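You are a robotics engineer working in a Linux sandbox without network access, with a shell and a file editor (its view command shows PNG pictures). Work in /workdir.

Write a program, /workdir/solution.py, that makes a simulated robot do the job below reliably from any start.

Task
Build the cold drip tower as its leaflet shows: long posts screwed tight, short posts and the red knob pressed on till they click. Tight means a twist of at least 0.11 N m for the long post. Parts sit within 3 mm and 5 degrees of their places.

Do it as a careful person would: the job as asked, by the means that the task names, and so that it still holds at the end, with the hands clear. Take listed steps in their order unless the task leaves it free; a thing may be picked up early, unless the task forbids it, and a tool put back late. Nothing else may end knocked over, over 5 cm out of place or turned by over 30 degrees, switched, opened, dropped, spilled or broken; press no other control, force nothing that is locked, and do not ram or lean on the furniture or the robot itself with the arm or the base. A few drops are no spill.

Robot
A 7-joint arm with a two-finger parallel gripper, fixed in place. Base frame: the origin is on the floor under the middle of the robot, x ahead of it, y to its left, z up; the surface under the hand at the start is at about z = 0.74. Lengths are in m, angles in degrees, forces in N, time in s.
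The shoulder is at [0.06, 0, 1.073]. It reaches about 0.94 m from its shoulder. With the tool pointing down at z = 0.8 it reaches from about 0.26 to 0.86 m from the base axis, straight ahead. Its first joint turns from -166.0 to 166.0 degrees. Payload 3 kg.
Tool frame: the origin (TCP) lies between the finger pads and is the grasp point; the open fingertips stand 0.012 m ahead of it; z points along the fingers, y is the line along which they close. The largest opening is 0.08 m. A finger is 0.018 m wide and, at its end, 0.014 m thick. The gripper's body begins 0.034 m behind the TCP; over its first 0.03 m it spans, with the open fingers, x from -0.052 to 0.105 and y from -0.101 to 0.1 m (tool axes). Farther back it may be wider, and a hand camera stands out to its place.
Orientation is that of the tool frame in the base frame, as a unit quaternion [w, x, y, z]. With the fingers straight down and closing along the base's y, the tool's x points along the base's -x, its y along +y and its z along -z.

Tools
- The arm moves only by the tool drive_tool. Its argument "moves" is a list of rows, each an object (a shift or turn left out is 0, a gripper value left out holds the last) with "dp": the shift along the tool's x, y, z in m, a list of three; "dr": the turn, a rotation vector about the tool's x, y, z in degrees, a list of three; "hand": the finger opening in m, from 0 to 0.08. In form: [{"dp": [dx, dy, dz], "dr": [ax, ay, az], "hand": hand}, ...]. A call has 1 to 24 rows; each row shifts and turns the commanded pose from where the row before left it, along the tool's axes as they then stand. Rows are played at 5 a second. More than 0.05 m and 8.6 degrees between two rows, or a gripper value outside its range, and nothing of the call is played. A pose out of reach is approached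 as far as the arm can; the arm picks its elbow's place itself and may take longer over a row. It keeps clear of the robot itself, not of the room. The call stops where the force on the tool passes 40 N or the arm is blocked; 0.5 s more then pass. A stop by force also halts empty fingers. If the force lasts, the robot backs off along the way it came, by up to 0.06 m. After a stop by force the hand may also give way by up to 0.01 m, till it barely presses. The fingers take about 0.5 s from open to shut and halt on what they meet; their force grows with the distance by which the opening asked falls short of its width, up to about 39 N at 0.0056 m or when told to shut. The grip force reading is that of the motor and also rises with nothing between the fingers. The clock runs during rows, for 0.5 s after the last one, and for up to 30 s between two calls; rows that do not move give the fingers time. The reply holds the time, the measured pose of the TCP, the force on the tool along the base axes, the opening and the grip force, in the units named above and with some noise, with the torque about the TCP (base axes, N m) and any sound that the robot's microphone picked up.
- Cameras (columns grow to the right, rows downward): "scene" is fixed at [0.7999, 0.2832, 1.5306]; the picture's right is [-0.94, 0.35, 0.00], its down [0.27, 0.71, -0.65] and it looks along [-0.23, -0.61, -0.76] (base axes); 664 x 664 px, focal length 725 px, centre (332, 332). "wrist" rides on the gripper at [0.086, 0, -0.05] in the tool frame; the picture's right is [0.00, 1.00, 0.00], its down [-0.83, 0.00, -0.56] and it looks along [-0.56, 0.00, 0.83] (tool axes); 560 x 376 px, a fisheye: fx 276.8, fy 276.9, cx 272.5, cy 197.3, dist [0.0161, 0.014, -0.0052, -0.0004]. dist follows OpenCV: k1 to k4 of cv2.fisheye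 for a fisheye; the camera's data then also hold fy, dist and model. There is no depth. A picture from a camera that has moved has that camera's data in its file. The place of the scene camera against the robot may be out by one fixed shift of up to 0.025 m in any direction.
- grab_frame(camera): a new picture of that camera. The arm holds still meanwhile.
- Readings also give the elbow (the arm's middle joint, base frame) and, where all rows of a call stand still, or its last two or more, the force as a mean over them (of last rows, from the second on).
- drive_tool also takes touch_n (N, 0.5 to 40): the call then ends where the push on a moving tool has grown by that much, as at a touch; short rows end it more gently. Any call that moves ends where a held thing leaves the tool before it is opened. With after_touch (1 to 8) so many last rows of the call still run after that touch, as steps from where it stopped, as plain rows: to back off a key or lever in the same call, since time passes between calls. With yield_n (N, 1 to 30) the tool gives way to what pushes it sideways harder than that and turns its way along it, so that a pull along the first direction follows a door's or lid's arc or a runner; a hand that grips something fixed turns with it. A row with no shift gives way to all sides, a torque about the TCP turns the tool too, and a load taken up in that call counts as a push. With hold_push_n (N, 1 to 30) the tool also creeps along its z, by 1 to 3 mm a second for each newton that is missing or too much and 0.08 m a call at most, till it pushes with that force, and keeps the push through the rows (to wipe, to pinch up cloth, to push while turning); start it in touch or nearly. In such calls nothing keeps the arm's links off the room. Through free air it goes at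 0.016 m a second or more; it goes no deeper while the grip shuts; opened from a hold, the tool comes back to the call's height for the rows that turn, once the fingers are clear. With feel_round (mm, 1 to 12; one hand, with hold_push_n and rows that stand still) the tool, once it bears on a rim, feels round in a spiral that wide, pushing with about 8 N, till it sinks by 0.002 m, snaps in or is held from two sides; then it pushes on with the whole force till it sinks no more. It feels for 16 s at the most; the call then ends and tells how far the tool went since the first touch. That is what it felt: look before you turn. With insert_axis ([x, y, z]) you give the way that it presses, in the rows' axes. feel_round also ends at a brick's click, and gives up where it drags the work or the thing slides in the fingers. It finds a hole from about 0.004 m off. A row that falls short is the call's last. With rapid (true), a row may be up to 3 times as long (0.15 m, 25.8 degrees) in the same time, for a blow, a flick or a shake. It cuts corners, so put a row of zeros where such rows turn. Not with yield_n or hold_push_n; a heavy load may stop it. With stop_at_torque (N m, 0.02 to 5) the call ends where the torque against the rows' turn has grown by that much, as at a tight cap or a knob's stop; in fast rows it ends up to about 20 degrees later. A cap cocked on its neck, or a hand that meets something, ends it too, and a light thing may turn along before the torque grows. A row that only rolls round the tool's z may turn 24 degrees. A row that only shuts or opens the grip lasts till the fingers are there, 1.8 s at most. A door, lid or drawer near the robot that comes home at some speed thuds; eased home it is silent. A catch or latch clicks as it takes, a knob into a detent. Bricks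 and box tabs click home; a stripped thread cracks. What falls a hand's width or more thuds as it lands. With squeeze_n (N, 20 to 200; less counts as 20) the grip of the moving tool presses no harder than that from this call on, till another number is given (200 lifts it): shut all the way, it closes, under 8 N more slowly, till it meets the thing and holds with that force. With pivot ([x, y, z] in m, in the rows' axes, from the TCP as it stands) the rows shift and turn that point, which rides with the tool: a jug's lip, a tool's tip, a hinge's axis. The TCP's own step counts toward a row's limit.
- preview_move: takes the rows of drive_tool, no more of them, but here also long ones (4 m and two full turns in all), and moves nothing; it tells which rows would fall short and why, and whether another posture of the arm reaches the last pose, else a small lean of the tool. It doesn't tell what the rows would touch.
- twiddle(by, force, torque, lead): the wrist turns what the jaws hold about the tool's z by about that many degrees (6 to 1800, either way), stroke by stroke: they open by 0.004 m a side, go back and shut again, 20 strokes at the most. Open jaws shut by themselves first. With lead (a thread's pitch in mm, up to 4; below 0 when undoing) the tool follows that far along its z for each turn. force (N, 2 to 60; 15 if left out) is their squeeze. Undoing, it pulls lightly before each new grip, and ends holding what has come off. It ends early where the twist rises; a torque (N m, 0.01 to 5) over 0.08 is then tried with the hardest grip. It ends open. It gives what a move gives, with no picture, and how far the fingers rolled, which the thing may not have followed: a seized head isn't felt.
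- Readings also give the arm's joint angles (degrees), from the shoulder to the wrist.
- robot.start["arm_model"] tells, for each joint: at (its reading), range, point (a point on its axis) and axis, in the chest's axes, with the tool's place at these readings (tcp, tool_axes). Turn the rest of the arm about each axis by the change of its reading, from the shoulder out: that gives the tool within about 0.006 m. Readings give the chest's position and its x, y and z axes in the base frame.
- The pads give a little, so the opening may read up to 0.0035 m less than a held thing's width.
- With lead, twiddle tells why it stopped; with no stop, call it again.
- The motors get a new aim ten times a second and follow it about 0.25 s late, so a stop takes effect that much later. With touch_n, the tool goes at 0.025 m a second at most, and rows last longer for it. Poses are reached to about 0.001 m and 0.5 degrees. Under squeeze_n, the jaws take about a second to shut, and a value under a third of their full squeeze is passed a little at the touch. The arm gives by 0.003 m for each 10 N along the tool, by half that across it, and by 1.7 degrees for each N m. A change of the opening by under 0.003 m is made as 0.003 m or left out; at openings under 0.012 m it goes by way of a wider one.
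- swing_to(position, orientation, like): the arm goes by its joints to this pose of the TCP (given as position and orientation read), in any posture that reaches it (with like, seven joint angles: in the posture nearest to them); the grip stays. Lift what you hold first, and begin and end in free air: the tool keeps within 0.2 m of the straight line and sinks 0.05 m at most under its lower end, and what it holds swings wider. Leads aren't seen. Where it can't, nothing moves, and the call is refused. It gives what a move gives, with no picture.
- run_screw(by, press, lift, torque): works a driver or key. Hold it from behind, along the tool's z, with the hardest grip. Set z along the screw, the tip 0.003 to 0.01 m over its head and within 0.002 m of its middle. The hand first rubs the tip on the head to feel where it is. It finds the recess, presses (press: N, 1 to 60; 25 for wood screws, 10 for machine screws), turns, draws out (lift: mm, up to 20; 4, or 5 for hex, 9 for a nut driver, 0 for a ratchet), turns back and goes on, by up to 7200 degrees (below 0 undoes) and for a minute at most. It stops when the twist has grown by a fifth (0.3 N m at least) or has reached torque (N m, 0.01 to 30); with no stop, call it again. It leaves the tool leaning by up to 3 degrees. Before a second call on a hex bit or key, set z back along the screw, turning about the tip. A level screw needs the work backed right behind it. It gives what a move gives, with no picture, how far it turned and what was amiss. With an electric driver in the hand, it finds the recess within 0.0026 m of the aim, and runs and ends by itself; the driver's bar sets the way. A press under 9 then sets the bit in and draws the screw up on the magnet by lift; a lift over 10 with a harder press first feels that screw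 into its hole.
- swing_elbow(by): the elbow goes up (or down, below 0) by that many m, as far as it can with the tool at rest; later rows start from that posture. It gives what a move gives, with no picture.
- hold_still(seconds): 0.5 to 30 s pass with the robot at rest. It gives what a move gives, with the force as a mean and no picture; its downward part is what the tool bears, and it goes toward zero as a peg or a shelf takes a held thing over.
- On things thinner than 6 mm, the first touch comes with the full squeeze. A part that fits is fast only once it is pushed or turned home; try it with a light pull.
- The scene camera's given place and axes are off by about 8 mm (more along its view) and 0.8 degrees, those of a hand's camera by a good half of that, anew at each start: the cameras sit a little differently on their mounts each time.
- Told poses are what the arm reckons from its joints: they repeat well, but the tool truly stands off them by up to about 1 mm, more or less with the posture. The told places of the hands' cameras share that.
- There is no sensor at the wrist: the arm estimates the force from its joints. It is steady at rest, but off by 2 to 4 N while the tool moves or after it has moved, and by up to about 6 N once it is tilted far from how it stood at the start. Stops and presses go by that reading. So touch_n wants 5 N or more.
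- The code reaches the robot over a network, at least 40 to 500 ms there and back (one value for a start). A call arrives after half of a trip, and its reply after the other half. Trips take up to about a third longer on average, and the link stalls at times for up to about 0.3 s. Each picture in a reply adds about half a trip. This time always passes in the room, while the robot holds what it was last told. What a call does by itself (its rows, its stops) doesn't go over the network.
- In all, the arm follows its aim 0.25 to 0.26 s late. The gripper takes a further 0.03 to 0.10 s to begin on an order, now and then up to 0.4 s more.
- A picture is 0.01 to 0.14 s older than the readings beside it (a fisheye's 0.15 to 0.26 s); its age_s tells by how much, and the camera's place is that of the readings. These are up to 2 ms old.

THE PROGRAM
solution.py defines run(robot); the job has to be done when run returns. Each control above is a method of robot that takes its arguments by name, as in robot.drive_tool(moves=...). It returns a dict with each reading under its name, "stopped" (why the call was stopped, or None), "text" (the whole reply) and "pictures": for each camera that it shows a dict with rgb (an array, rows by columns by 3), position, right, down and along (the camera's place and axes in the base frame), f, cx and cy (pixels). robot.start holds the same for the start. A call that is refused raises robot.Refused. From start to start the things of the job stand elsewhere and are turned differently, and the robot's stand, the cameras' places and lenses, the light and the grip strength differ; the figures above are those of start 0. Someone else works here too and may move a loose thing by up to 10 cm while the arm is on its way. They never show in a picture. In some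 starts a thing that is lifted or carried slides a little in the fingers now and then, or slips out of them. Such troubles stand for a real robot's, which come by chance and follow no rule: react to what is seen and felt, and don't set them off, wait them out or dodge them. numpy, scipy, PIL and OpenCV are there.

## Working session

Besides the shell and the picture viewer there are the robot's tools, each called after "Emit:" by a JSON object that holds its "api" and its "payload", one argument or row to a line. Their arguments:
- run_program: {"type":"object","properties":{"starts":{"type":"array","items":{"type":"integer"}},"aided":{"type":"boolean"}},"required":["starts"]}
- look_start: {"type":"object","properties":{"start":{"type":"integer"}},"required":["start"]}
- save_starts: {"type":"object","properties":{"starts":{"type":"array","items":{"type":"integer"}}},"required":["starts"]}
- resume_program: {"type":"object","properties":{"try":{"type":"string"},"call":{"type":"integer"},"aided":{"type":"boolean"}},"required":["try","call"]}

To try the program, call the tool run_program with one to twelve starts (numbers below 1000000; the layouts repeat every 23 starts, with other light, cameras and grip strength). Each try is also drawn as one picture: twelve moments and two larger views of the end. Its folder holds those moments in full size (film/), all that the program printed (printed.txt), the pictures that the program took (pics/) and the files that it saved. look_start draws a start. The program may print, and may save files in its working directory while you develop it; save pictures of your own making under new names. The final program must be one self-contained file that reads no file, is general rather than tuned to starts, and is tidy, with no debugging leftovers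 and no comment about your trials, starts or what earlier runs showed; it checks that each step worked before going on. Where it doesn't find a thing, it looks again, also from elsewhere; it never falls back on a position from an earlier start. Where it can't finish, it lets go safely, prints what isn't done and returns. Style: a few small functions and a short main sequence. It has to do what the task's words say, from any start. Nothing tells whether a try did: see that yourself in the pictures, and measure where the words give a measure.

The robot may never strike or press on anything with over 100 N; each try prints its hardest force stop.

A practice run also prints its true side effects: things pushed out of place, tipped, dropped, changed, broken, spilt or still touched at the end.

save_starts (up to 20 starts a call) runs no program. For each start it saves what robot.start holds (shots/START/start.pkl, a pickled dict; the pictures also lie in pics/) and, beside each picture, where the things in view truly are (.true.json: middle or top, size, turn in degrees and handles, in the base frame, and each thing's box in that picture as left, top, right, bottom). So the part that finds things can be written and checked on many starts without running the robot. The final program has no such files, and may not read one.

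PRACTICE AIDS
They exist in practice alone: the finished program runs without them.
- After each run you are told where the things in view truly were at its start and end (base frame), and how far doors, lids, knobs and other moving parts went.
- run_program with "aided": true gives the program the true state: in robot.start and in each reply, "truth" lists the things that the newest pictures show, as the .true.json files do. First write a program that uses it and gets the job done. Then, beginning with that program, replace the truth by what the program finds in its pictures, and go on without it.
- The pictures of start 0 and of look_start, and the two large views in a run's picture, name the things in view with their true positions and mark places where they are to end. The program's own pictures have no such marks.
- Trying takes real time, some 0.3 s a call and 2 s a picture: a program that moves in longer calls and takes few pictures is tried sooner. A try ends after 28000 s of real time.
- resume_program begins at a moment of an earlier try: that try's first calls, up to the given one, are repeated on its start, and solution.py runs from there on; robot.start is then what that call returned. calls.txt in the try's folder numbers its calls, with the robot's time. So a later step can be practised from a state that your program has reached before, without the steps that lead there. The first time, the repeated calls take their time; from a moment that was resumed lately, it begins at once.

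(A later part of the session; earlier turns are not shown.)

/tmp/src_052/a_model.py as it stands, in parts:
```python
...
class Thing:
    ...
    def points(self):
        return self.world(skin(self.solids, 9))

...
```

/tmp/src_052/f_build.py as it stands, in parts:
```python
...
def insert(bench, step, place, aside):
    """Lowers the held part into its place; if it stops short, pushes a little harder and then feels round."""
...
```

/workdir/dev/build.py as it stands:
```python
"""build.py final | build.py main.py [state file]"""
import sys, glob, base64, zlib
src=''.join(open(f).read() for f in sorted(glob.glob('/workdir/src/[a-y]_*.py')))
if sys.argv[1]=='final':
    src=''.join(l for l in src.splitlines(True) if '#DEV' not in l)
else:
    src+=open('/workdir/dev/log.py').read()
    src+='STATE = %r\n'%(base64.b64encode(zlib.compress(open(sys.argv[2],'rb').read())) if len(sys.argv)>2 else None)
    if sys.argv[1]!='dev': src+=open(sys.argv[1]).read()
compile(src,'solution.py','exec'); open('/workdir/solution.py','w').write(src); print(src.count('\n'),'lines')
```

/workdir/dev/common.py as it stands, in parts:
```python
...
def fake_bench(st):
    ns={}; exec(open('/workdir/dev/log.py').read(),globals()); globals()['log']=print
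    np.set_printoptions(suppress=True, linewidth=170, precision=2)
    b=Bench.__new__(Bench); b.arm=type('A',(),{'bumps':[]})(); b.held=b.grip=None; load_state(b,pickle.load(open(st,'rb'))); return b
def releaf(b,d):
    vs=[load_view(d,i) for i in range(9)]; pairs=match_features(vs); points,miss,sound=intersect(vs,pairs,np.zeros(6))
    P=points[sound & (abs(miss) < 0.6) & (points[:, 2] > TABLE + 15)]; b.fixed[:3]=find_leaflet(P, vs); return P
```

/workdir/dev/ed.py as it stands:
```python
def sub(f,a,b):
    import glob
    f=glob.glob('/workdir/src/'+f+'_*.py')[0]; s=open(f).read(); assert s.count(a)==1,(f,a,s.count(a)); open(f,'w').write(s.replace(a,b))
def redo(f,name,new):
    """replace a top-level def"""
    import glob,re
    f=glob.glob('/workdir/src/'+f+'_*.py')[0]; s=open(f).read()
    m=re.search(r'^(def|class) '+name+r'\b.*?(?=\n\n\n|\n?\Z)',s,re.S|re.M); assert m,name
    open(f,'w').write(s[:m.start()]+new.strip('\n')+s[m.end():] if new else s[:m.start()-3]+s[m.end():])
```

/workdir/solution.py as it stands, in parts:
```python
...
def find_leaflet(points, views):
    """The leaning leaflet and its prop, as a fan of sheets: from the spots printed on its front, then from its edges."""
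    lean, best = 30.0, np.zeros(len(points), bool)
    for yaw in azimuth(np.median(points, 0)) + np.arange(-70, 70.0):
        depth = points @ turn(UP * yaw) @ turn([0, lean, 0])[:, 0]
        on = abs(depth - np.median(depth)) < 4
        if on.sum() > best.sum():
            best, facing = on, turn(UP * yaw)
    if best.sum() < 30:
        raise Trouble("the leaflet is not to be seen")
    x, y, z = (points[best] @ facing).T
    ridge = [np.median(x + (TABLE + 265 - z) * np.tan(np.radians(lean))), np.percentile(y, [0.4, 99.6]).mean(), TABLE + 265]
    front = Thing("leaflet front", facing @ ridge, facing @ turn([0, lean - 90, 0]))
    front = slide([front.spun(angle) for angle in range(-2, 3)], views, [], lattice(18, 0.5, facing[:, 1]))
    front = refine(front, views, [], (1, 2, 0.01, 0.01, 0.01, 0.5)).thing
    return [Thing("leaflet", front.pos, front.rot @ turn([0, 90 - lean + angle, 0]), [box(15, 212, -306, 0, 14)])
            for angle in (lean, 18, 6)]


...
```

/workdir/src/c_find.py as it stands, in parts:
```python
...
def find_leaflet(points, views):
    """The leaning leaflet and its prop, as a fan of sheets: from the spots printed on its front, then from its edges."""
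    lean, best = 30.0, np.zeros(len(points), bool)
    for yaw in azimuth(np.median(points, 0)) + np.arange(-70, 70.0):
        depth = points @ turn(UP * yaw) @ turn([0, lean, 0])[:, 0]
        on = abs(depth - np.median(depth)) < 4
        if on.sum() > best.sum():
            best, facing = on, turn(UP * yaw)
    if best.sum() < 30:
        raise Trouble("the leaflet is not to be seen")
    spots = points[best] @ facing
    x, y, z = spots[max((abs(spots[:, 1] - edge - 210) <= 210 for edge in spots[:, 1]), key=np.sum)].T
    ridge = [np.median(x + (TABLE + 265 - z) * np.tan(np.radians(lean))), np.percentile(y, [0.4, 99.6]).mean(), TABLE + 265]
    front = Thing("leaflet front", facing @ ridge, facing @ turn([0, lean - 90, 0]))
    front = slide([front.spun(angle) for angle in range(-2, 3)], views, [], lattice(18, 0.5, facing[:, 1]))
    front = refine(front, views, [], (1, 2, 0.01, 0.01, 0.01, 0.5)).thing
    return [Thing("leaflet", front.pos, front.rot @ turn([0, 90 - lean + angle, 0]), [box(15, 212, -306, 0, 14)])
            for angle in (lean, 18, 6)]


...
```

```bash
cd /workdir && sed -n 1,270p src/e_job.py
```

```text
# ---------------------------------------------------------------- the work place

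# Survey poses: azimuth from the middle of the work, reach, height, roll and tilt.
SURVEY = [(-33, 490, 1000, 0, 15), (0, 520, 1000, 0, 15), (30, 530, 1000, 0, 15), (15, 620, 980, 90, 0),
          (30, 700, 1000, 180, 34), (10, 680, 980, 180, 34), (-10, 680, 980, 180, 34), (-30, 700, 1000, 180, 34),
          (-14, 580, 980, 90, 0)]
SURE = 0.2
ORIGIN = Pose(np.zeros(3), np.eye(3))


class Bench:
    """What stands where, and what the hand holds."""

    def __init__(self, robot):
        self.arm = Arm(robot)
        self.loose, self.tower, self.fixed, self.done = [], [], [], []
        self.held = self.grip = self.lost = self.cover = self.tape = self.middle = None
        _S["bench"] = self  #DEV

    def others(self, part=None):
        return [t for t in self.loose + self.tower if t is not part and t is not self.held]

    def movable(self):
        return [t for t in self.loose if t.kind not in ("rod", "stand")]

    def obstacles(self, part=None):
        return self.others(part) + self.fixed + self.arm.bumps

    def carried(self):
        """Where the held part is."""
        return self.grip.moved_with(ORIGIN, self.arm.pose)

    def tool_for(self, place):
        """The tool pose that brings the held part to the place."""
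        rot = place.rot @ self.grip.rot.T
        return Pose(place.pos - rot @ self.grip.pos, rot)

    def go(self, goal):
        points, floor = hand_points(self.arm.width), TABLE + 160
        if self.held:
            points, floor = np.vstack([points, self.grip.points]), TABLE
        self.arm.move(*route(self.arm.pose, goal, points, self.obstacles(), floor), still=3)

    def travel(self, goal):
        """Goes to the pose, and keeps the elbow from drifting aside."""
        self.go(goal)
        if self.arm.elbow_aside() > 25:
            self.arm.call("swing_elbow", by=0.3)
            self.arm.move(goal, still=2)
        if self.arm.elbow_aside() > 40:
            self.go(from_coordinates([azimuth(goal.pos), 590, 1090, 45, 0, 0]))
            self.arm.reset_posture()
            self.go(goal)


def sweep(bench, aside=0):
    """Pictures of the whole table."""
    views = []
    for angle, r, z, roll, tilt in SURVEY:
        angle += bench.middle + aside
        pose = Pose(polar(angle, r, z), frame(angle + roll, tilt))
        while clearance([pose], hand_points(80), bench.obstacles())[0] < 20:
            pose = within_reach(raised(pose, 20))
        bench.travel(pose)
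        views.append(bench.arm.look())
    return views


def look_around(bench, spot, distance, rolls):
    """Pictures of a spot from several sides."""
    views = []
    for roll in rolls:
        axes = [frame(azimuth(spot) + roll + more, tilt) for more in (-30, -15, 0, 15, 30) for tilt in (0, 17, 34, 50)]
        for farther in (0, 50, 110):
            poses = [Pose(spot - rot @ (CAMERA + (distance + farther) * CAMERA_AXIS), rot) for rot in axes]
            poses = [raised(p, min(0, CEILING - 5 - p.pos[2])) for p in poses if wrist_bend(p) > 10]
            pose = best_pose(poses, hand_points(bench.arm.width), bench.obstacles(), 15, roll, 0)
            if pose:
                bench.travel(pose)
                views.append(bench.arm.look())
                break
    return views or [bench.arm.look()]


def correct_camera(arm, views, error):
    arm.camera_errors.append(error)
    for view in views:
        view.correct(error)


def find_parts(bench, views):
    """All the parts, and the pictures laid out over the table. Looks again from elsewhere if some are missing."""
    kinds = [kind for kind, look in LOOKS.items() for _ in range(look.count)]
    for aside in (-12, 12, None):
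        overhead = Overhead(views, polar(bench.middle, 600, TABLE), 620)
        fits = find(kinds, overhead, [])
        log("found", [(f.thing.kind, round(f.score, 2)) for f in fits[-4:]])  #DEV
        missing = Counter(kinds) - Counter(fit.thing.kind for fit in fits if fit.score > 0.6 * SURE)
        if not missing:
            return [fit.thing for fit in fits], overhead
        if aside:
            views += sweep(bench, aside)
    raise Trouble(f"not to be seen: {', '.join(missing)}")


def survey(bench):
    """Looks over the table, learns how the camera sits, and finds the parts and what is in the way."""
    scene = bench.arm.robot.start["pictures"]["scene"]
    eye, along = np.array(scene["position"]) * 1000, np.array(scene["along"])
    bench.middle = azimuth(eye + along * (TABLE - eye[2]) / along[2])
    views = sweep(bench)
    pairs = match_features(views)
    correct_camera(bench.arm, views, error_from_features(views, pairs))
    points, miss, sound = intersect(views, pairs, np.zeros(6))
    bench.fixed = find_leaflet(points[sound & (abs(miss) < 0.6) & (points[:, 2] > TABLE + 15)], views)
    parts, overhead = find_parts(bench, views)
    base, rod = first_of("base", parts), first_of("rod", parts)
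    parts.append(examine(Thing("stand", rod.pos - UP * ROD_FOOT), views, parts, 2).thing)
    bench.tower, bench.loose = [base], [part for part in parts if part is not base]
    bench.cover, bench.tape, clutter = find_clutter(overhead, parts + bench.fixed)
    bench.fixed.append(clutter)
    views += look_around(bench, base.middle, 170, (150, 45, -60))
    for reach in (4, 3, 2, 1.5, 1.5):
        correct_camera(bench.arm, views, error_from_edges(views, parts, reach))
    log("camera", np.sum(bench.arm.camera_errors[1:], 0))  #DEV


def first_of(kind, things):
    return next(thing for thing in things if thing.kind == kind)


def notice_moves(bench, view):
    """Follows loose parts that are no longer where they were, as far as the picture shows them."""
    for part in bench.movable():
        others = bench.others(part)
        if length(part.middle - view.eye) > 330 or not view.sees(part.points + UP, others).all():
            continue
        if recognise(part, view, others, 4).score < SURE / 2:
            for fit in find([part.kind], Overhead([view], np.r_[part.pos[:2], TABLE], 140), others):
                log("  NOTICED", part.kind, fit.score, fit.thing.pos - part.pos)  #DEV
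                plausible = length(fit.thing.pos - part.pos) < 115 and bench.cover.distance(fit.thing.middle) > 0
                if plausible and fit.score > 1.5 * SURE:
                    part.take_place(fit.thing)


def guesses_on_tower(bench, part, views):
    """Fits for a part that has come down on the tower: on a board, on its top, or askew in its own place."""
    kind, others = part.kind, bench.others(part)
    tops = [board.world(UP * board.solids[0].z1) for board in bench.tower if not board.round]
    fits = [search(kind, Overhead(views, top, 80), others, 4) for top in tops]
    perched = Thing(kind, np.r_[tops[0][:2], max(t.pos[2] + t.height for t in bench.tower)])
    fits.append(settle(examine(perched, views, others, 30, 0), views, others))
    place = place_of(next_step(bench), bench.tower)
    if place.kind == kind:
        tips = [turn(UP * angle) @ [[lean / 4, 0], [0, lean], [lean / 3, 0]] for angle in range(0, 360, 45) for lean in (12, 26)]
        fits.append(best_settled([fit_freely(place.nudged(tip.T.ravel()), views, others) for tip in tips], views, others))
    return fits


def best_guesses(bench, part, views, reach):
    """Where the pictures may show a part that has gone, the likeliest place first."""
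    others, spot = bench.others(part), np.r_[part.pos[:2], TABLE]
    views = [view.without(others) for view in views]
    fits = [search(part.kind, Overhead(views, spot, reach), others, 6, [bench.cover])]
    if fits[0].score < 2.5 * SURE:
        guesses = tumbled(part.kind, nearest_views(part, views), others, spot + UP * 140)
        fits.append(best_settled([fit_freely(guess, views, others) for guess in guesses[:16]], views, others))
        fits += guesses_on_tower(bench, part, views)
    log("  AGAIN", part.kind, [(i, round(f.score, 2), f.thing.middle.round(), round(f.thing.lean)) for i, f in enumerate(fits) if f.score > 0.1])  #DEV
    barred = [bench.cover] + [other for other in others if other.kind == part.kind]
    fits = [fit for fit in fits if fit.count > 30 and all(place.distance(fit.thing.middle) > 0 for place in barred)]
    return sorted(fits, key=lambda fit: -fit.score) or [NOTHING]


def look_closer(bench, fits, views, others):
    """Settles between the guesses round the likeliest one, in pictures from nearby."""
    best = fits[0].thing
    close = look_around(bench, best.middle, 170, (170, 70, -40))
    views = [view.without(others) for view in close + nearest_views(best, views)[:3 - len(close)]]
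    guesses = [fit.thing.spun(angle) for fit in fits for angle in (0, 180) if length(fit.thing.middle - best.middle) < 30]
    return best_settled([examine(guess, views, others, 14, 20, 0.35) for guess in guesses], views, others, 0.35)


def find_again(bench, part):
    """Looks for a part that has gone: near its last place, then all over the table."""
    bench.lost = part
    bench.arm.jaws(80)
    for aside in (None, 0, 14):
        spot = np.r_[part.pos[:2], (TABLE + part.pos[2]) / 2]
        views = look_around(bench, spot, 270, (0, 90, 170)) if aside is None else sweep(bench, aside)
        fit, *_ = fits = best_guesses(bench, part, views, 220 if aside is None else 600)
        if fit.score > SURE / 3 and (fit.score < 2.5 * SURE or fit.thing.lean > 2):
            fit = look_closer(bench, fits, views, bench.others(part))
            log("  CLOSER", fit.score, fit.thing.middle, round(fit.thing.lean))  #DEV
        if fit.score > 1.25 * SURE:
            bench.lost = None
            return part.take_place(fit.thing)
    raise Trouble(f"the {part.kind} is not to be seen")


# ---------------------------------------------------------------- taking and putting down

# Where each kind is held: the height of the grasp point above its foot, and its width there.
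GRIPS = {
    "coaster": (15.8, 54), "carafe": (42, 54), "collar": (18, 46), "long post": (97, 22),
    "large shelf": (14.5, 43.6), "amber glass": (48, 54.2), "filter": (45, 7.8), "spreader": (19.5, 54.2),
    "short post": (65, 15), "small shelf": (14.5, 24.8), "blue glass": (48, 58), "rod": (66, 7.2),
    "lid": (19.5, 57.8), "knob": (15, 21),
}
LOWER_GRIPS = {"long post": [45, 14], "short post": [22, 7], "rod": [20]}
TILTS = (0, 10, 20, 30, 40, 48, 54, -12, -18, -23, -28)


def fingertip_drop(tilt):
    return abs(frame(0, tilt)[2]) @ [9, 0, 12]


def grasp_poses(part, tilts, foot=0.0):
    """Tool poses that hold a part from its upper side. A shelf is held between its hole and an edge."""
    height, width = GRIPS[part.kind]
    if part.round:
        outward = heading(part.local(2 * part.pos - [*SHOULDER[:2], part.pos[2]]))
        spots = [(np.zeros(3), outward + roll) for roll in (*range(-165, 196, 15), 188, 201)]
    else:
        out = [0, part.solids[0].hx - width / 2, 0]
        spots = [(turn(UP * side) @ out, side + flip) for side in (0, 90, 180, 270) for flip in (0, 180)]
    return [Pose(part.world(spot + UP * max(height, foot + 2 + fingertip_drop(tilt))), part.rot @ frame(yaw, tilt))
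            for (spot, yaw), tilt in product(spots, tilts)]


def lying_grasps(part, skews):
    """Tool poses that hold a toppled part. Gripped askew, it turns into line as the fingers shut."""
    fingers, yaw = skin(hand_shape(opening_for(part))[2:], 30), heading(part.rot[:, 2])
    spots = part.world(np.outer([5 + 0.75 * GRIPS[part.kind][0]] + LOWER_GRIPS.get(part.kind, []), UP))
    poses, floor = [], max(TABLE, part.bottom) + 0.3
    tilts, rolls = (-35, -16, 0, 16, 30, 46, 54, 66), (0, -12, 12, -30, 30)
    for spot, flip, tilt, roll, skew in product(spots, (0, 180), tilts, rolls, skews):
        sideways = turn(turn(UP * (yaw + skew))[:, 0] * roll)
        rot = sideways @ frame(yaw + skew + flip, tilt)
        lift = max(3, (floor - spot[2] - (fingers @ rot[2]).min()) / sideways[2, 2])
        if lift < fingertip_drop(tilt) - 2.5:
            poses.append(Pose(spot + lift * sideways[:, 2], rot))
    return poses


def lined_up(part, pose):
    """Where the part is once the fingers have shut on it in that pose."""
    if abs(pose.rot[:, 1] @ part.rot[:, 2]) < 0.05:
        return part.at(part.pos)
    skew = (heading(pose.rot[:, 1]) - heading(part.rot[:, 2])) % 180 - 90
    return part.moved_with(pose, Pose(pose.pos, turn(UP * skew) @ pose.rot))


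def lean_left(grip, drop=0):
    """How far a part in that grip still leans when the hand has turned as far as the table lets it."""
    tilt, height = heading([-grip.rot[2, 2], grip.rot[0, 2]]), grip.local(ORIGIN.pos)[2] + drop
    return np.clip(tilt, -20 - 0.42 * height, min(76, 48 + 0.6 * height)) - tilt


def can_stand(grip):
    return abs(lean_left(grip)) < min(30, 60 * grip.radius / grip.height)


def opening_for(part, skew=0.0):
    return min(80, GRIPS[part.kind][1] + (14 + 0.6 * skew if part.fallen else 10))


def widest_opening(part, pose, obstacles):
```

```bash
cd /workdir && sed -n 271,525p src/e_job.py
```

```text
    """The opening to come down with: wider than it has to be, if the fingers have room for that."""
    least = opening_for(part, length(turn_between(part.rot, lined_up(part, pose).rot)))
    wider = [] if part.fallen else [least + 12, least + 6]
    return next((opening for opening in wider if clearance([pose], hand_points(opening), obstacles)[0] > 5), least)


def choose_grasp(part, obstacles, least=3):
    """The best pose to take the part in: with the hand upright if there is room for that."""
    points = hand_points(opening_for(part))
    if part.inverted:
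        return best_pose(grasp_poses(part.flipped(), (-22, -28, 54), part.solids[0].z0), points, obstacles, least)
    if not part.fallen or part.kind not in TOPPLED:
        pose = part.lean < 35 and best_pose(grasp_poses(part, [0]), points, obstacles, max(least, 5))
        return pose or best_pose(grasp_poses(part, TILTS), points, obstacles, least)
    pose = best_pose([p for p in lying_grasps(part, [0]) if can_stand(part.moved_with(p, ORIGIN))], points, obstacles, least)
    for skew in (0, 15, 30, 42):
        poses = [] if pose else lying_grasps(part, {-skew, skew})
        poses = [p for p in poses if all(o.distance(lined_up(part, p).points).min() > -3 for o in obstacles)]
        pose = pose or best_pose(poses, hand_points(opening_for(part, skew)), obstacles, least)
    return pose


def push_start(part, way, obstacles):
    """The pose from which the shut fingers can push the part that way: at its middle, or else near an end."""
    axes, points = turn(UP * heading(way)), hand_points(0)
    ahead, aside, _ = (part.points @ axes).T
    for y in aside.min() + np.ptp(aside) * np.array([0.5, 0.12, 0.88]):
        tip = axes @ [ahead[abs(aside - y) < 12].min() - 20, y, part.bottom + 3]
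        hands = [(frame(azimuth(tip) + roll, tilt), fingertip_drop(tilt)) for roll in range(-105, 196, 15) for tilt in TILTS]
        poses = [Pose(tip + np.r_[-8 * rot[:2, 2], drop], rot) for rot, drop in hands]
        for share in (0, 1, 0.33, 0.67):
            later = [Pose(pose.pos + share * way, pose.rot) for pose in poses]
            poses = poses and list(compress(poses, (clearance(later, points, obstacles) > 1) & list(map(reachable, later))))
        pose = best_pose(poses, points, obstacles + [part], 1)
        if pose:
            return pose
    return None


def rake(bench, part):
    """Pushes a part that the fingers cannot get round toward open ground in easy reach, and finds it again."""
    def room(way, share):
        return min(obstacle.distance(part.points + share * way).min() for obstacle in obstacles)

    def remoteness(way):
        return max(0, abs(length((part.middle + way - SHOULDER)[:2]) - 570) - 130)

    arm, obstacles = bench.arm, bench.obstacles(part)
    ways = [turn(UP * (heading(part.rot[:, 2]) + angle))[:, 0] * 85 for angle in range(0, 360, 10)]
    ways = [way for way in ways if min(room(way, share) for share in (0.2, 0.45, 0.7)) > min(0, room(way, 0)) - 2]
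    for way in sorted(ways, key=lambda way: remoteness(way) - min(50, room(way, 0.7))):
        pose = push_start(part, way, obstacles)
        if pose:
            log("RAKE", part.kind, way, to_coordinates(pose), best_pose.gap)  #DEV
            bench.travel(raised(pose, 60))
            arm.jaws(0)
            arm.feel_to(pose, 7)
            if length(arm.pose.pos - pose.pos) < 8:
                arm.feel_to(Pose(arm.pose.pos + way, pose.rot), 7)
                arm.move(Pose(arm.pose.pos - way / 20, pose.rot))
            else:
                arm.bumps.append(Bump(*pose))
            arm.move(within_reach(raised(arm.pose, 60)), step=12)
            part.take_place(part.at(part.pos + 0.7 * way))
            return find_again(bench, part)
    bench.lost = part
    raise Trouble(f"the hand cannot get at the {part.kind}")


def make_room(bench, part):
    """Moves aside loose parts, or else this one, until the hand can get at it; gives the pose to take it in."""
    movable = [t for t in bench.movable() if t is not part]
    for _ in range(5):
        pose = choose_grasp(part, bench.obstacles(part))
        if pose:
            return pose
        pose = choose_grasp(part, [t for t in bench.obstacles(part) if t not in movable], 0.5)
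        way = [raised(pose, by) for by in (0, 30, 70)] if pose else []
        blockers = [t for t in movable if way and clearance(way, hand_points(opening_for(part)), [t]).min() < 3]
        if pose and not blockers:
            return pose
        blocker = next((t for t in blockers if choose_grasp(t, bench.obstacles(t))), None)
        if blocker:
            log("ROOM for", part.kind)  #DEV
            take(bench, blocker)
            set_down(bench, part)
        else:
            rake(bench, part)
    raise Trouble(f"the hand cannot get at the {part.kind}")


def stands_on_pin(part, view, others):
    """Whether a post that should be upright shows no brass at its top."""
    return (part.kind.endswith("post") and part.lean < 5 and view.sees(tip_of(part).points, others).all()
            and colour_match(tip_of(part), [view], others) < 0.1)


def hover_over(bench, part):
    """Brings the open hand over the part, wherever that now is; gives the pose to take it in."""
    for _ in range(4):
        pose = make_room(bench, part)
        log("take", part.kind, to_coordinates(pose), best_pose.gap)  #DEV
        bench.travel(raised(pose, 60))
        bench.arm.jaws(widest_opening(part, pose, bench.obstacles(part)))
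        view = bench.arm.look()
        fit, before = recognise(part, view, bench.others()), part.at(part.pos)
        log("  seen", fit.score, fit.thing.pos - part.pos)  #DEV
        notice_moves(bench, view)
        if fit.score > SURE and stands_on_pin(fit.thing, view, bench.others(part)):
            log("  ON PIN")  #DEV
            part.take_place(fit.thing.nudged(np.r_[0, 0, 0, 180, 0, 0]))
        elif fit.score > SURE:
            hand = view.hand.at(*pose).moved_with(before, fit.thing)
            part.take_place(fit.thing)
            if clearance([hand], hand_points(bench.arm.width), bench.obstacles(part))[0] > 0:
                return Pose(hand.pos, hand.rot)
        elif length(part.pos - before.pos) < 1:
            find_again(bench, part)
    raise Trouble(f"the {part.kind} does not stay where it was seen")


def come_down(bench, part, pose):
    """Lowers the open fingers round the part. A stretched arm may feel a touch where there is none, so it tries twice."""
    arm = bench.arm
    arm.move(raised(pose, max(25, part.points[:, 2].max() + 18 - pose.pos[2])), step=20)
    for _ in range(2):
        arm.follow(way_between(arm.pose, pose, 5.0) + [pose] * 2, touch_n=7)
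        fit = recognise(part, arm.look(), bench.others(), 3)
        log("  at", arm.pose.pos - pose.pos, fit.score, (fit.thing.pos - part.pos) @ pose.rot)  #DEV
        if fit.score < SURE / 2:
            break
        if length(arm.pose.pos - pose.pos) < 4:
            return
    bench.lost = part
    raise Trouble(f"the {part.kind} did not come between the fingers")


def take(bench, part):
    """Grips the part, measures how it sits between the fingers, and lifts it."""
    arm, pose = bench.arm, hover_over(bench, part)
    come_down(bench, part, pose)
    arm.jaws(0)
    if not by_its_body(part, arm):
        raise Trouble(f"the fingers did not shut on the {part.kind}")
    others = neighbours(part, bench.others())
    fit = refine(lined_up(part, pose), [arm.look()], others, (1.5, 1.5, 0.05, 0.01, 0.01, 3), (7, 5, 4, 3, 2, 2))
    log("  shut", fit.score, (fit.thing.middle - part.middle) @ pose.rot)  #DEV
    bench.held, bench.grip = part, fit.thing.moved_with(arm.pose, ORIGIN)
    arm.move(raised(arm.pose, 45), step=15)
    if not by_its_body(part, arm):
        measure_grip(bench, arm.look())


def holds(bench):
    return bench.held and bench.arm.width > 3


def by_its_body(part, arm):
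    """Whether the fingers span the part where they should; a post that slips may be caught by its pin."""
    return -5.5 < arm.width - GRIPS[part.kind][1] < 3


def check_grip(bench):
    if not holds(bench):
        raise Trouble(f"the {bench.held.kind} has slipped from the fingers")


def measure_grip(bench, view):
    """Finds in the picture how the held part now sits between the fingers: it may have slid down, or swung."""
    check_grip(bench)
    held, tool = bench.carried(), bench.arm.pose
    drops = np.outer(np.arange(GRIPS[held.kind][0] - 14 - held.height, 4, 0.5), UP)
    swung = [held.moved_with(tool, Pose(tool.pos, tool.rot @ turn([0, a, 0]))) for a in range(-24, 25, 2)]
    guesses = held, slide([held], [view], [], drops), slide(swung, [view], [], lattice(14, 1.0, *tool.rot.T[::2]))
    fits = [refine(guess, [view], [], (0.15, 0.15, 3, 0.01, 0.01, 1), (4, 3, 2, 2)) for guess in guesses]
    best = np.argmax([fit.score - doubt for fit, doubt in zip(fits, (0, 0.01, 0.18))])
    log("  SLID" if best else "  grip", *[f.score for f in fits], fits[best].thing.middle - held.middle)  #DEV
    bench.grip = fits[best].thing.moved_with(tool, ORIGIN)


def lies_across(part):
    """Whether the part lies across the arm's line. The hand can then lean along it either way, to stand it up."""
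    return 80 < abs((heading(part.rot[:, 2]) - azimuth(part.middle) + 180) % 360 - 180) < 112


def bring(bench, places, above, carrier=None):
    """Carries the held part to above the first of the places that suits the hand; gives that place, turned to suit."""
    for place in places:
        turned = [place.spun(angle) for angle in range(0, 360, 15 if place.round else 90)]
        poses = [bench.tool_for(p) for p in turned if not p.fallen or lies_across(p)]
        pose = best_pose(poses, hand_points(bench.arm.width + 10), bench.obstacles(carrier), 0 if carrier else 6)
        if pose:
            log("bring", to_coordinates(pose), best_pose.gap)  #DEV
            bench.travel(raised(pose, above))
            return bench.grip.moved_with(ORIGIN, pose)
    raise Trouble(f"the hand cannot bring the {bench.held.kind} to its place")


def draw_back(arm, kind):
    """Opens the fingers a little and draws the hand up."""
    arm.jaws(13 if kind == "filter" else GRIPS[kind][1] + 12)
    arm.move(within_reach(raised(arm.pose, 24)), step=8)
    arm.move(within_reach(raised(arm.pose, 36)), step=20, still=3)


def let_go(bench):
    part, bench.held = bench.held, None
    part.take_place(bench.carried())
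    draw_back(bench.arm, part.kind)


def free_spots(bench, part, shunned):
    """Bare places on the table, the best first: clear of the tower, of the shunned part, and of the arm's way to far parts."""
    def lane(thing, r):
        return length(spots - np.linspace(thing.pos, polar(azimuth(thing.pos), r, TABLE), 6)[:, None]).min(0)

    spots = np.array([polar(bench.middle + a, r, TABLE + 10) for a in range(-54, 55, 2) for r in range(430, 760, 15)])
    far = [t for t in bench.others(part) if t is shunned or length(t.pos[:2] - SHOULDER[:2]) > 800]
    room = np.min([bench.cover.distance(spots) + 20, bench.tape.distance(spots) + 20, lane(bench.tower[0], 900) - 130]
                  + [lane(t, min(650, length(t.pos[:2] - SHOULDER[:2]))) - 80 for t in far]
                  + [t.distance(spots) for t in bench.obstacles(part)], 0) - part.radius - 40 * part.fallen
    away = length(spots[:, :2] - part.middle[:2])
    merit = np.minimum(room, 60) - 0.04 * away - 30 * (away < 50)
    log("  spot room", room[merit.argmax()])  #DEV
    return spots[np.argsort(-merit)[:200:10]] - UP * 10


def resting_places(bench, shunned):
    """Places to leave the held part: standing, leaning so that it drops on its foot, or else on its side."""
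    part, grip = bench.held, bench.grip
    drops = (0, 18, 36, 54) if part.inverted else (0,)
    turned = turn(lean_left(grip, drops[-1]) * grip.rot[1])
    shape = part.at(np.zeros(3), turned if can_stand(grip) or part.inverted else part.rot)
    return [shape.at(spot - np.r_[shape.middle[:2], shape.bottom - drop])
            for spot in free_spots(bench, part, shunned) for drop in drops]


def set_down(bench, shunned=None):
    """Puts the held part on a free spot of the table, or the rod in its stand."""
    arm, part = bench.arm, bench.held
    stand = first_of("stand", bench.loose) if part.kind == "rod" and can_stand(bench.grip) else None
    places, above = ([Thing("rod", stand.pos + UP * ROD_FOOT)], 30) if stand else (resting_places(bench, shunned), 12)
    place = bring(bench, places, above + 13, stand)
    measure_grip(bench, arm.look())
    arm.move(raised(bench.tool_for(place), above), step=5)
    arm.feel_to(raised(bench.tool_for(place), -8))
    log("  down", bench.carried().pos - place.pos)  #DEV
    let_go(bench)
    if 1 < place.lean < 45:
        place = Thing(part.kind, np.r_[place.pos[:2], TABLE])
    fit = recognise(place, arm.look(), bench.others(part))
    log("  set", fit.score, fit.thing.pos - place.pos)  #DEV
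    part.take_place(fit.thing)
    if fit.score < SURE:
        find_again(bench, part)
```

```bash
cd /workdir && cat src/f_build.py
```

```text
# ---------------------------------------------------------------- the tower

# The leaflet's steps: the part, what it goes on, where on that, and how far it goes in.
Step = namedtuple("Step", "kind carrier offset depth")
STEPS = [
    Step("coaster", "base", (0, 0, 22), 14),
    Step("carafe", "base", (0, 0, 30), 6),
    Step("collar", "carafe", (0, 0, 54), 6),
    *[Step("long post", "base", (x, y, 22), 11) for x, y in LONG_AT],
    Step("large shelf", "base", (0, 0, 127), 14),
    Step("amber glass", "large shelf", (0, 0, -10), 20),
    Step("filter", "amber glass", (0, 0, 4), 52),
    Step("spreader", "amber glass", (0, 0, 50), 6),
    *[Step("short post", "large shelf", (x, y, 10), 11) for x, y in SHORT_AT],
    Step("small shelf", "large shelf", (0, 0, 74), 14),
    Step("blue glass", "small shelf", (0, 0, -6), 16),
    Step("rod", "blue glass", (0, 0, 4.3), 52),
    Step("lid", "blue glass", (0, 0, 50), 24),
    Step("knob", "rod", (0, 0, 63), 8),
]
# How far above its place a part may still be once it is in: a thread or a snap holds it up, or the ring stops the fingers.
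SLACK = {"coaster": 13.8, "long post": 6.5, "short post": 5, "knob": 3.5}
GLASSES = "carafe", "amber glass", "blue glass"


def place_of(step, tower):
    return Thing(step.kind, first_of(step.carrier, tower).world(step.offset), tower[0].rot)


def next_step(bench):
    return STEPS[len(bench.tower) - 1]


def follow_tower(bench, view):
    """Brings the tower's place up to date from its topmost board; tells whether the picture shows it there."""
    board = [part for part in bench.tower if not part.round][-1]
    others = bench.others(board) + ([bench.carried()] if bench.held else [])
    fit = refine(board, [view], neighbours(board, others), (2, 2, 0.01, 0.01, 0.01, 1), (4, 3, 2, 2))
    wide = examine(board, [view], others, 9, 9, 0.5)
    fit = wide if wide.score > fit.score + 0.05 else fit
    log("  tower", fit.score, fit.thing.pos[:2] - board.pos[:2], turn_between(board.rot, fit.thing.rot)[2])  #DEV
    if fit.score > 1.5 * SURE:
        shift_tower(bench, board.at(board.pos), fit.thing)
    return fit.score > 1.5 * SURE


def shift_tower(bench, old, new):
    for part in bench.tower:
        part.take_place(part.moved_with(old, new))


def find_tower(bench):
    """Looks for the tower from several sides."""
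    base = bench.tower[0]
    views = look_around(bench, (base.pos + bench.tower[-1].pos) / 2, 270, (-45, 45, 135))
    overhead = Overhead(views, base.pos, 200)
    fit = max((examine(guess, views, bench.others(base), 9) for guess in [base] + overhead.standing("base")[:3]),
              key=lambda f: f.score)
    log("  TOWER AGAIN", fit.score, fit.thing.pos - base.pos)  #DEV
    if fit.score < SURE:
        raise Trouble("the base is not to be seen")
    spin = (turn_between(base.rot, fit.thing.rot)[2] + 45) % 90 - 45
    shift_tower(bench, base.at(base.pos), Pose(fit.thing.pos, base.rot @ turn(UP * spin)))


def fetch(bench, kind):
    """Takes a part of that kind with the hand upright; what can only be had aslant is first moved to a free spot."""
    def awkwardness(part):
        pose = choose_grasp(part, bench.obstacles(part))
        if bench.tower[0].distance(np.r_[part.middle[:2], TABLE]) < 0:
            return -99
        return tilt_of(pose) - min(20, *clearance([pose], hand_points(40), bench.obstacles(part))) if pose else 99

    part = min((part for part in bench.loose if part.kind == kind), key=awkwardness)
    for _ in range(4):
        take(bench, part)
        if bench.grip.lean > 177 and by_its_body(part, bench.arm):
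            return part
        set_down(bench)
    raise Trouble(f"the {kind} cannot be taken upright")


def check_rod(bench):
    """Measures the rod from two sides. If it leans too much to take the lid, it has to be put in afresh."""
    rod = bench.tower[-1]
    views = look_around(bench, rod.middle, 150, (0, 90))
    follow_tower(bench, views[-1])
    fit = refine(rod, views, [], (2, 2, 0.1, 3, 3, 0.01), (7, 7, 5, 4, 3, 2, 2))
    log("  rod", fit.score, fit.thing.pos - rod.pos, tip_of(fit.thing).pos - tip_of(rod).pos, fit.thing.lean)  #DEV
    if fit.score < 2 * SURE or fit.thing.lean > 1.6:
        bench.done.pop()
        bench.loose.append(bench.tower.pop())
        find_again(bench, rod)
        raise Trouble("the rod leans")
    rod.take_place(fit.thing)


def rod_top(bench, view):
    """Where the top of the rod is; it has some play."""
    top, others = tip_of(first_of("rod", bench.tower)), [bench.carried()]
    fit = refine(slide([top], [view], others, lattice(1.3, 0.4, *LEVEL)), [view], others)
    log("  rod top", fit.score, fit.thing.pos - top.pos)  #DEV
    return fit.thing.pos if fit.score > 1.5 * SURE else top.pos


def aim(bench, step):
    """Holds the part over its place and measures both in one picture; gives the place, and how far aside to enter."""
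    carrier, on_rod = first_of(step.carrier, bench.tower), step.kind in ("lid", "knob")
    place = bring(bench, [place_of(step, bench.tower)], step.depth + 20 + 22 * on_rod, carrier)
    view, before = bench.arm.look(), carrier.at(carrier.pos)
    measure_grip(bench, view)
    if bench.grip.lean < (177 if step.kind in FASTEN else 168) or not by_its_body(bench.held, bench.arm):
        raise Trouble(f"the {step.kind} hangs badly in the fingers")
    if not follow_tower(bench, view):
        raise Trouble("the tower is not where it was")
    if carrier.round:
        others = bench.others(carrier) + [bench.carried()]
        fit = refine(carrier, [view], others, (0.3, 0.3, 0.01, 0.01, 0.01, 0.01), (3, 2, 2))
        log("  carrier", fit.score, fit.thing.pos[:2] - carrier.pos[:2])  #DEV
        carrier.take_place(fit.thing)
    place = place.moved_with(before, carrier)
    return place, (rod_top(bench, view) - place.pos) * [1, 1, 0] if on_rod else np.zeros(3)


def insert(bench, step, place, aside):
    """Lowers the held part into its place; if it stops short, pushes a little harder and then feels round."""
    def seated():
        log("  down", bench.carried().pos - place.pos)  #DEV
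        *beside, above = bench.carried().pos - place.pos
        return arm.clicked or (above < SLACK.get(step.kind, 3.3) and length(beside) < 4.8)

    arm, arm.clicked = bench.arm, False
    entry = place.at(place.pos + aside * (step.depth + 16) / (step.depth + 8))
    arm.move(raised(bench.tool_for(entry), step.depth + 8), step=4)
    for force in (6, 8):
        arm.feel_to(Pose(arm.pose.pos + place.pos - bench.carried().pos - UP * 8, arm.pose.rot), force)
        check_grip(bench)
        if seated():
            return
    log("  FELT")  #DEV
    arm.follow([arm.pose] * 5, hold_push_n=8, feel_round=3)
    check_grip(bench)
    if not seated():
        raise Trouble(f"the {step.kind} does not go into its place")


def screw_tight(arm, place):
    """Turns a long post till it holds against the twist asked; tells whether it did."""
    for _ in range(4):
        arm.call("twiddle", by=1440, force=15, torque=0.16, lead=1.0)
        log("  rolled", arm.reply.get("fingers rolled"))  #DEV
        if "torque asked" in (arm.reply["stopped"] or ""):
            return True
        if arm.width < 3:
            break
    return False


def press_home(arm, place):
    """Presses a part on by its sides and, failing that, with the fingertips on its top; tells whether it clicked."""
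    if not arm.clicked:
        arm.press(28)
    if not arm.clicked:
        top = place.solids[0].z1 if place.kind == "short post" else place.height
        arm.jaws(GRIPS[place.kind][1] + 10)
        arm.move(Pose(place.pos + UP * (top + 19), arm.pose.rot), step=6, still=2)
        arm.jaws(9)
        arm.press(35)
        log("  TOP PRESS")  #DEV
        arm.move(raised(arm.pose, 6))
    return arm.clicked


FASTEN = {"long post": screw_tight, "short post": press_home, "knob": press_home}


def matches(part, place):
    askew = 0 if part.round else abs((turn_between(place.rot, part.rot)[2] + 45) % 90 - 45)
    return length(part.middle - place.middle) < 3 and max(part.lean, askew) < 5


def sits(bench, step, part, views):
    """Whether the pictures show the part in its place. A glass has play in its seat, so it is noted where it is seen."""
    place, carrier = place_of(step, bench.tower), first_of(step.carrier, bench.tower)
    others = [other for other in bench.others(part) if other is not carrier]
    fit = refine(place, views, others, (1, 1, 0.3, 0.5, 0.5, 1), (4, 3, 2, 2))
    log("  placed", fit.score, fit.thing.middle - place.middle, fit.thing.lean)  #DEV
    seen = fit.score > SURE and matches(fit.thing, place)
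    play = (fit.thing.middle - place.middle) * [1, 1, 0]
    part.take_place(place.at(place.pos + play) if seen and step.kind in GLASSES else place)
    return seen


def confirm(bench, step, part):
    """Checks that the part sits in its place: in one picture, or in doubt from all round."""
    view = bench.arm.look()
    follow_tower(bench, view)
    if not sits(bench, step, part, [view]):
        log("  DOUBT")  #DEV
        bench.arm.jaws(80)
        return sits(bench, step, part, look_around(bench, part.middle, 150, (-60, 45, 150)))
    return True


def recover(bench):
    """After a mishap: stands a part that is still held on the table, or finds the one that fell."""
    arm = bench.arm
    if holds(bench):
        arm.move(within_reach(raised(arm.pose, 70)), step=10)
        set_down(bench)
        find_tower(bench)
    elif bench.held:
        bench.lost = bench.held
        let_go(bench)
    else:
        arm.jaws(max(30, arm.width + 8))
        arm.move(within_reach(raised(arm.pose, 70)), step=15)
    if bench.lost:
        find_again(bench, bench.lost)


def clear_way(bench):
    """Moves aside the parts that would be hard to get at by their turn, unless the next few steps make that easier."""
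    tower = list(bench.tower)
    for step in STEPS[len(tower) - 1:]:
        tower.append(place_of(step, tower))
    order = [part.kind for part in tower]

    def grasp_after(part, count):
        waiting = [t for t in bench.loose if t is not part and t.kind not in order[:count]]
        return choose_grasp(part, tower[:count] + waiting + bench.fixed, 8)

    for part in sorted(bench.movable(), key=lambda t: -t.height):
        its_turn = order.index(part.kind) + LOOKS[part.kind].count - 1
        late = grasp_after(part, its_turn)
        if late and tilt_of(late) < 25:
            continue
        now = choose_grasp(part, bench.obstacles(part), 8)
        if late and (not now or tilt_of(now) > tilt_of(late) - 15):
            continue
        if now or not grasp_after(part, min(its_turn, len(bench.tower) + 4)):
            log("CLEAR", part.kind)  #DEV
            take(bench, part)
            set_down(bench)


def mount(bench, step):
    """One step of the leaflet. A part counts to the tower as soon as it is in, so that nothing fast is pulled at."""
    if step.kind == "lid":
        check_rod(bench)
    place = place_of(step, bench.tower)
    part = next((t for t in bench.loose if t.kind == step.kind and matches(t, place)), None)
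    if part is None or step.kind in (*FASTEN, "rod"):
        part = fetch(bench, step.kind)
        place, aside = aim(bench, step)
        insert(bench, step, place, aside)
    bench.loose.remove(part)
    bench.tower.append(part)
    part.take_place(place)
    bench.held = None
    fast = step.kind in FASTEN and FASTEN[step.kind](bench.arm, place)
    draw_back(bench.arm, step.kind)
    if not confirm(bench, step, part) and not fast:
        bench.loose.append(bench.tower.pop())
        find_again(bench, part)
        raise Trouble(f"the {step.kind} did not stay in its place")
    if fast or step.kind not in FASTEN:
        bench.done.append(step)


def true_up(bench):
    """The parts' play adds up toward the top. If the lid or the knob stands aside, eases them over the middle by the knob."""
    arm, (base, lid, knob) = bench.arm, (first_of(kind, bench.tower) for kind in ("base", "lid", "knob"))
    for _ in range(3):
        views = look_around(bench, lid.pos - UP * 25, 200, (150, -60, 45))
        for part in (base, lid, knob):
            fit = refine(part, views, bench.others(part), (2, 2, 0.5, 0.01, 0.01, 1), (5, 4, 3, 2, 2))
            log("  true", part.kind, fit.score, fit.thing.pos, fit.thing.pos - part.pos)  #DEV
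            if fit.score < SURE:
                raise Trouble(f"the {part.kind} is not to be seen in its place")
            part.take_place(fit.thing)
        if max(length((part.pos - base.pos)[:2]) for part in (lid, knob)) < 1.8:
            return
        log("  EASE")  #DEV
        pose = Pose(knob.pos + UP * GRIPS["knob"][0], frame(azimuth(knob.pos) + 45))
        bench.travel(raised(pose, 30))
        arm.feel_to(pose)
        arm.jaws(0)
        arm.feel_to(Pose(arm.pose.pos + (base.pos - pose.pos) * [1, 1, 0], pose.rot))
        draw_back(arm, "knob")


def attempt(bench, action, *arguments):
    """Does the action and tells whether it worked; after a mishap it frees the hand again."""
    try:
        action(bench, *arguments)
        return True
    except Trouble as trouble:
        log("  TROUBLE", trouble)  #DEV
        print(f"A mishap: {trouble}.")
    if action is not recover and not any(attempt(bench, recover) for _ in range(3)):
        raise Trouble("a mishap could not be made good")
    return False


def build(bench):
    """Goes through the leaflet; a step that goes wrong is begun afresh."""
    tries = Counter()
    while len(bench.tower) <= len(STEPS):
        step = next_step(bench)
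        save_state(bench, step.kind)  #DEV
        tries[step] += 1
        if tries[step] > 7:
            raise Trouble(f"the {step.kind} could not be put in")
        if tries[step] == 1 and len(bench.tower) in (1, 4, 8, 12) and not attempt(bench, clear_way):
            attempt(bench, clear_way)
        attempt(bench, mount, step)
    attempt(bench, true_up)


def stand_back(bench):
    """Lowers what is still held till it bears, lets go, and takes the hand away from the work."""
    arm = bench.arm
    with suppress(Trouble):
        if holds(bench):
            arm.feel_to(Pose(np.r_[arm.pose.pos[:2], TABLE], arm.pose.rot))
            let_go(bench)
        bench.travel(Pose(polar(bench.middle, 370, 1080), frame(bench.middle)))


def run(robot):
    bench = Bench(robot)
    if STATE: globals()["survey"] = lambda b: (load_state(b, STATE), b.done.extend(STEPS[:len(b.tower) - 1]))  #DEV
    try:
        survey(bench)
        build(bench)
    except Trouble as trouble:
        print(f"Stopped, as {trouble}.")
    save_state(bench, "end")  #DEV
    stand_back(bench)
    left = [step.kind for step in STEPS if step not in bench.done]
    print(f"Not done: {', '.join(left)}." if left else "The tower is built.")
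```

```bash
cd /workdir && diff -r src /tmp/src_052 && echo same; python - <<'E'
import sys; sys.path.insert(0,'dev')
from ed import *
sub('c','''    x, y, z = (points[best] @ facing).T
    ridge =''','''    spots = points[best] @ facing
    x, y, z = spots[max((abs(spots[:, 1] - edge - 210) <= 210 for edge in spots[:, 1]), key=np.sum)].T
    ridge =''')
E
cat > dev/leafcheck.py <<'E'
from common import *
for d in sorted(glob.glob('/workdir/runs/*_start4[0-9][0-9]')):
    st=sorted(glob.glob(d+'/s*.st'))
    if not st or not os.path.exists(d+'/v008.pk'): continue
    try:
        if pickle.load(open(d+'/v000.pk','rb'))['tower']: continue
        b=fake_bench(st[0]); old=b.fixed[0].pos.copy(); releaf(b,d)
        print(d[-12:],int(d[-3:])%23,old,b.fixed[0].pos-old,flush=True)
    except Exception as e: print(d,repr(e))
E
cd dev && timeout 560 python leafcheck.py
```

```text
same
032_start400 9 [ 973.02  228.24 1005.  ] [ 0.43 -0.69  0.  ]
032_start401 10 [ 976.23  381.54 1005.  ] [ 0.66 -0.21  0.  ]
032_start402 11 [ 968.16  280.5  1005.  ] [1.33 0.04 0.  ]
032_start403 12 [ 970.82  343.63 1005.  ] [1.11 0.08 0.  ]
032_start404 13 [ 976.89  338.92 1005.  ] [ 1.53 -0.39  0.  ]
033_start405 14 [ 955.45  305.74 1005.  ] [0.62 0.18 0.  ]
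033_start406 15 [1008.85  196.88 1005.  ] [ 0.37 -0.24  0.  ]
033_start407 16 [ 974.16  277.06 1005.  ] [-0.14  0.45  0.  ]
033_start408 17 [1023.32  265.24 1005.  ] [ 0.99 -0.02  0.  ]
033_start409 18 [ 974.37  -38.61 1005.  ] [0.46 0.7  0.  ]
033_start410 19 [ 979.42  238.03 1005.  ] [0.68 0.5  0.  ]
034_start411 20 [ 970.11  282.71 1005.  ] [0.95 0.27 0.  ]
034_start412 21 [ 970.7    29.43 1005.  ] [ 0.72  0.4  -0.  ]
034_start413 22 [ 966.81  244.74 1005.  ] [ 0.52 -0.36  0.  ]
034_start414 0 [ 882.76 -547.87 1005.  ] [ 0.97 -0.65  0.  ]
034_start415 1 [ 972.62  261.86 1005.  ] [1.57 0.29 0.  ]
034_start417 3 [ 961.53  340.5  1005.  ] [-0.01  0.23 -0.  ]
044_start416 2 [1018.16  307.15 1005.  ] [1.04 0.21 0.  ]
044_start418 4 [ 971.37  279.27 1005.  ] [1.4  0.81 0.  ]
044_start419 5 [1022.04  330.66 1005.  ] [1.44 0.08 0.  ]
044_start420 6 [1027.    237.17 1005.  ] [1.2  1.58 0.  ]
044_start421 7 [ 976.71  272.31 1005.  ] [0.39 0.22 0.  ]
044_start422 8 [1021.21  230.62 1005.  ] [ 2.24 -0.21  0.  ]
049_start423 9 [ 970.81  230.4  1005.  ] [ 0.6  -0.17  0.  ]
049_start424 10 [ 976.38  382.76 1005.  ] [0.85 0.43 0.  ]
049_start425 11 [ 968.32  281.43 1005.  ] [0.58 0.52 0.  ]
049_start426 12 [ 970.02  343.33 1005.  ] [0.53 0.69 0.  ]
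049_start427 13 [ 976.74  340.12 1005.  ] [ 1.74 -0.25  0.  ]
049_start428 14 [ 956.82  306.   1005.  ] [ 0.44 -0.47  0.  ]
052_start429 15 [1006.81  196.79 1005.  ] [0.43 0.5  0.  ]
052_start430 16 [ 971.18  279.11 1005.  ] [ 0.23 -0.52  0.  ]
052_start431 17 [1024.65  263.24 1005.  ] [1.36 0.61 0.  ]
052_start432 18 [ 972.93  -39.51 1005.  ] [0.76 0.54 0.  ]
052_start433 19 [ 980.58  -69.43 1005.  ] [ -0.44 307.74   0.  ]
052_start434 20 [ 971.5  282.6 1005. ] [0.75 0.25 0.  ]
```

```bash
cd /workdir && python dev/build.py dev && cp -r src /tmp/src_053
```

```text
1908 lines
```

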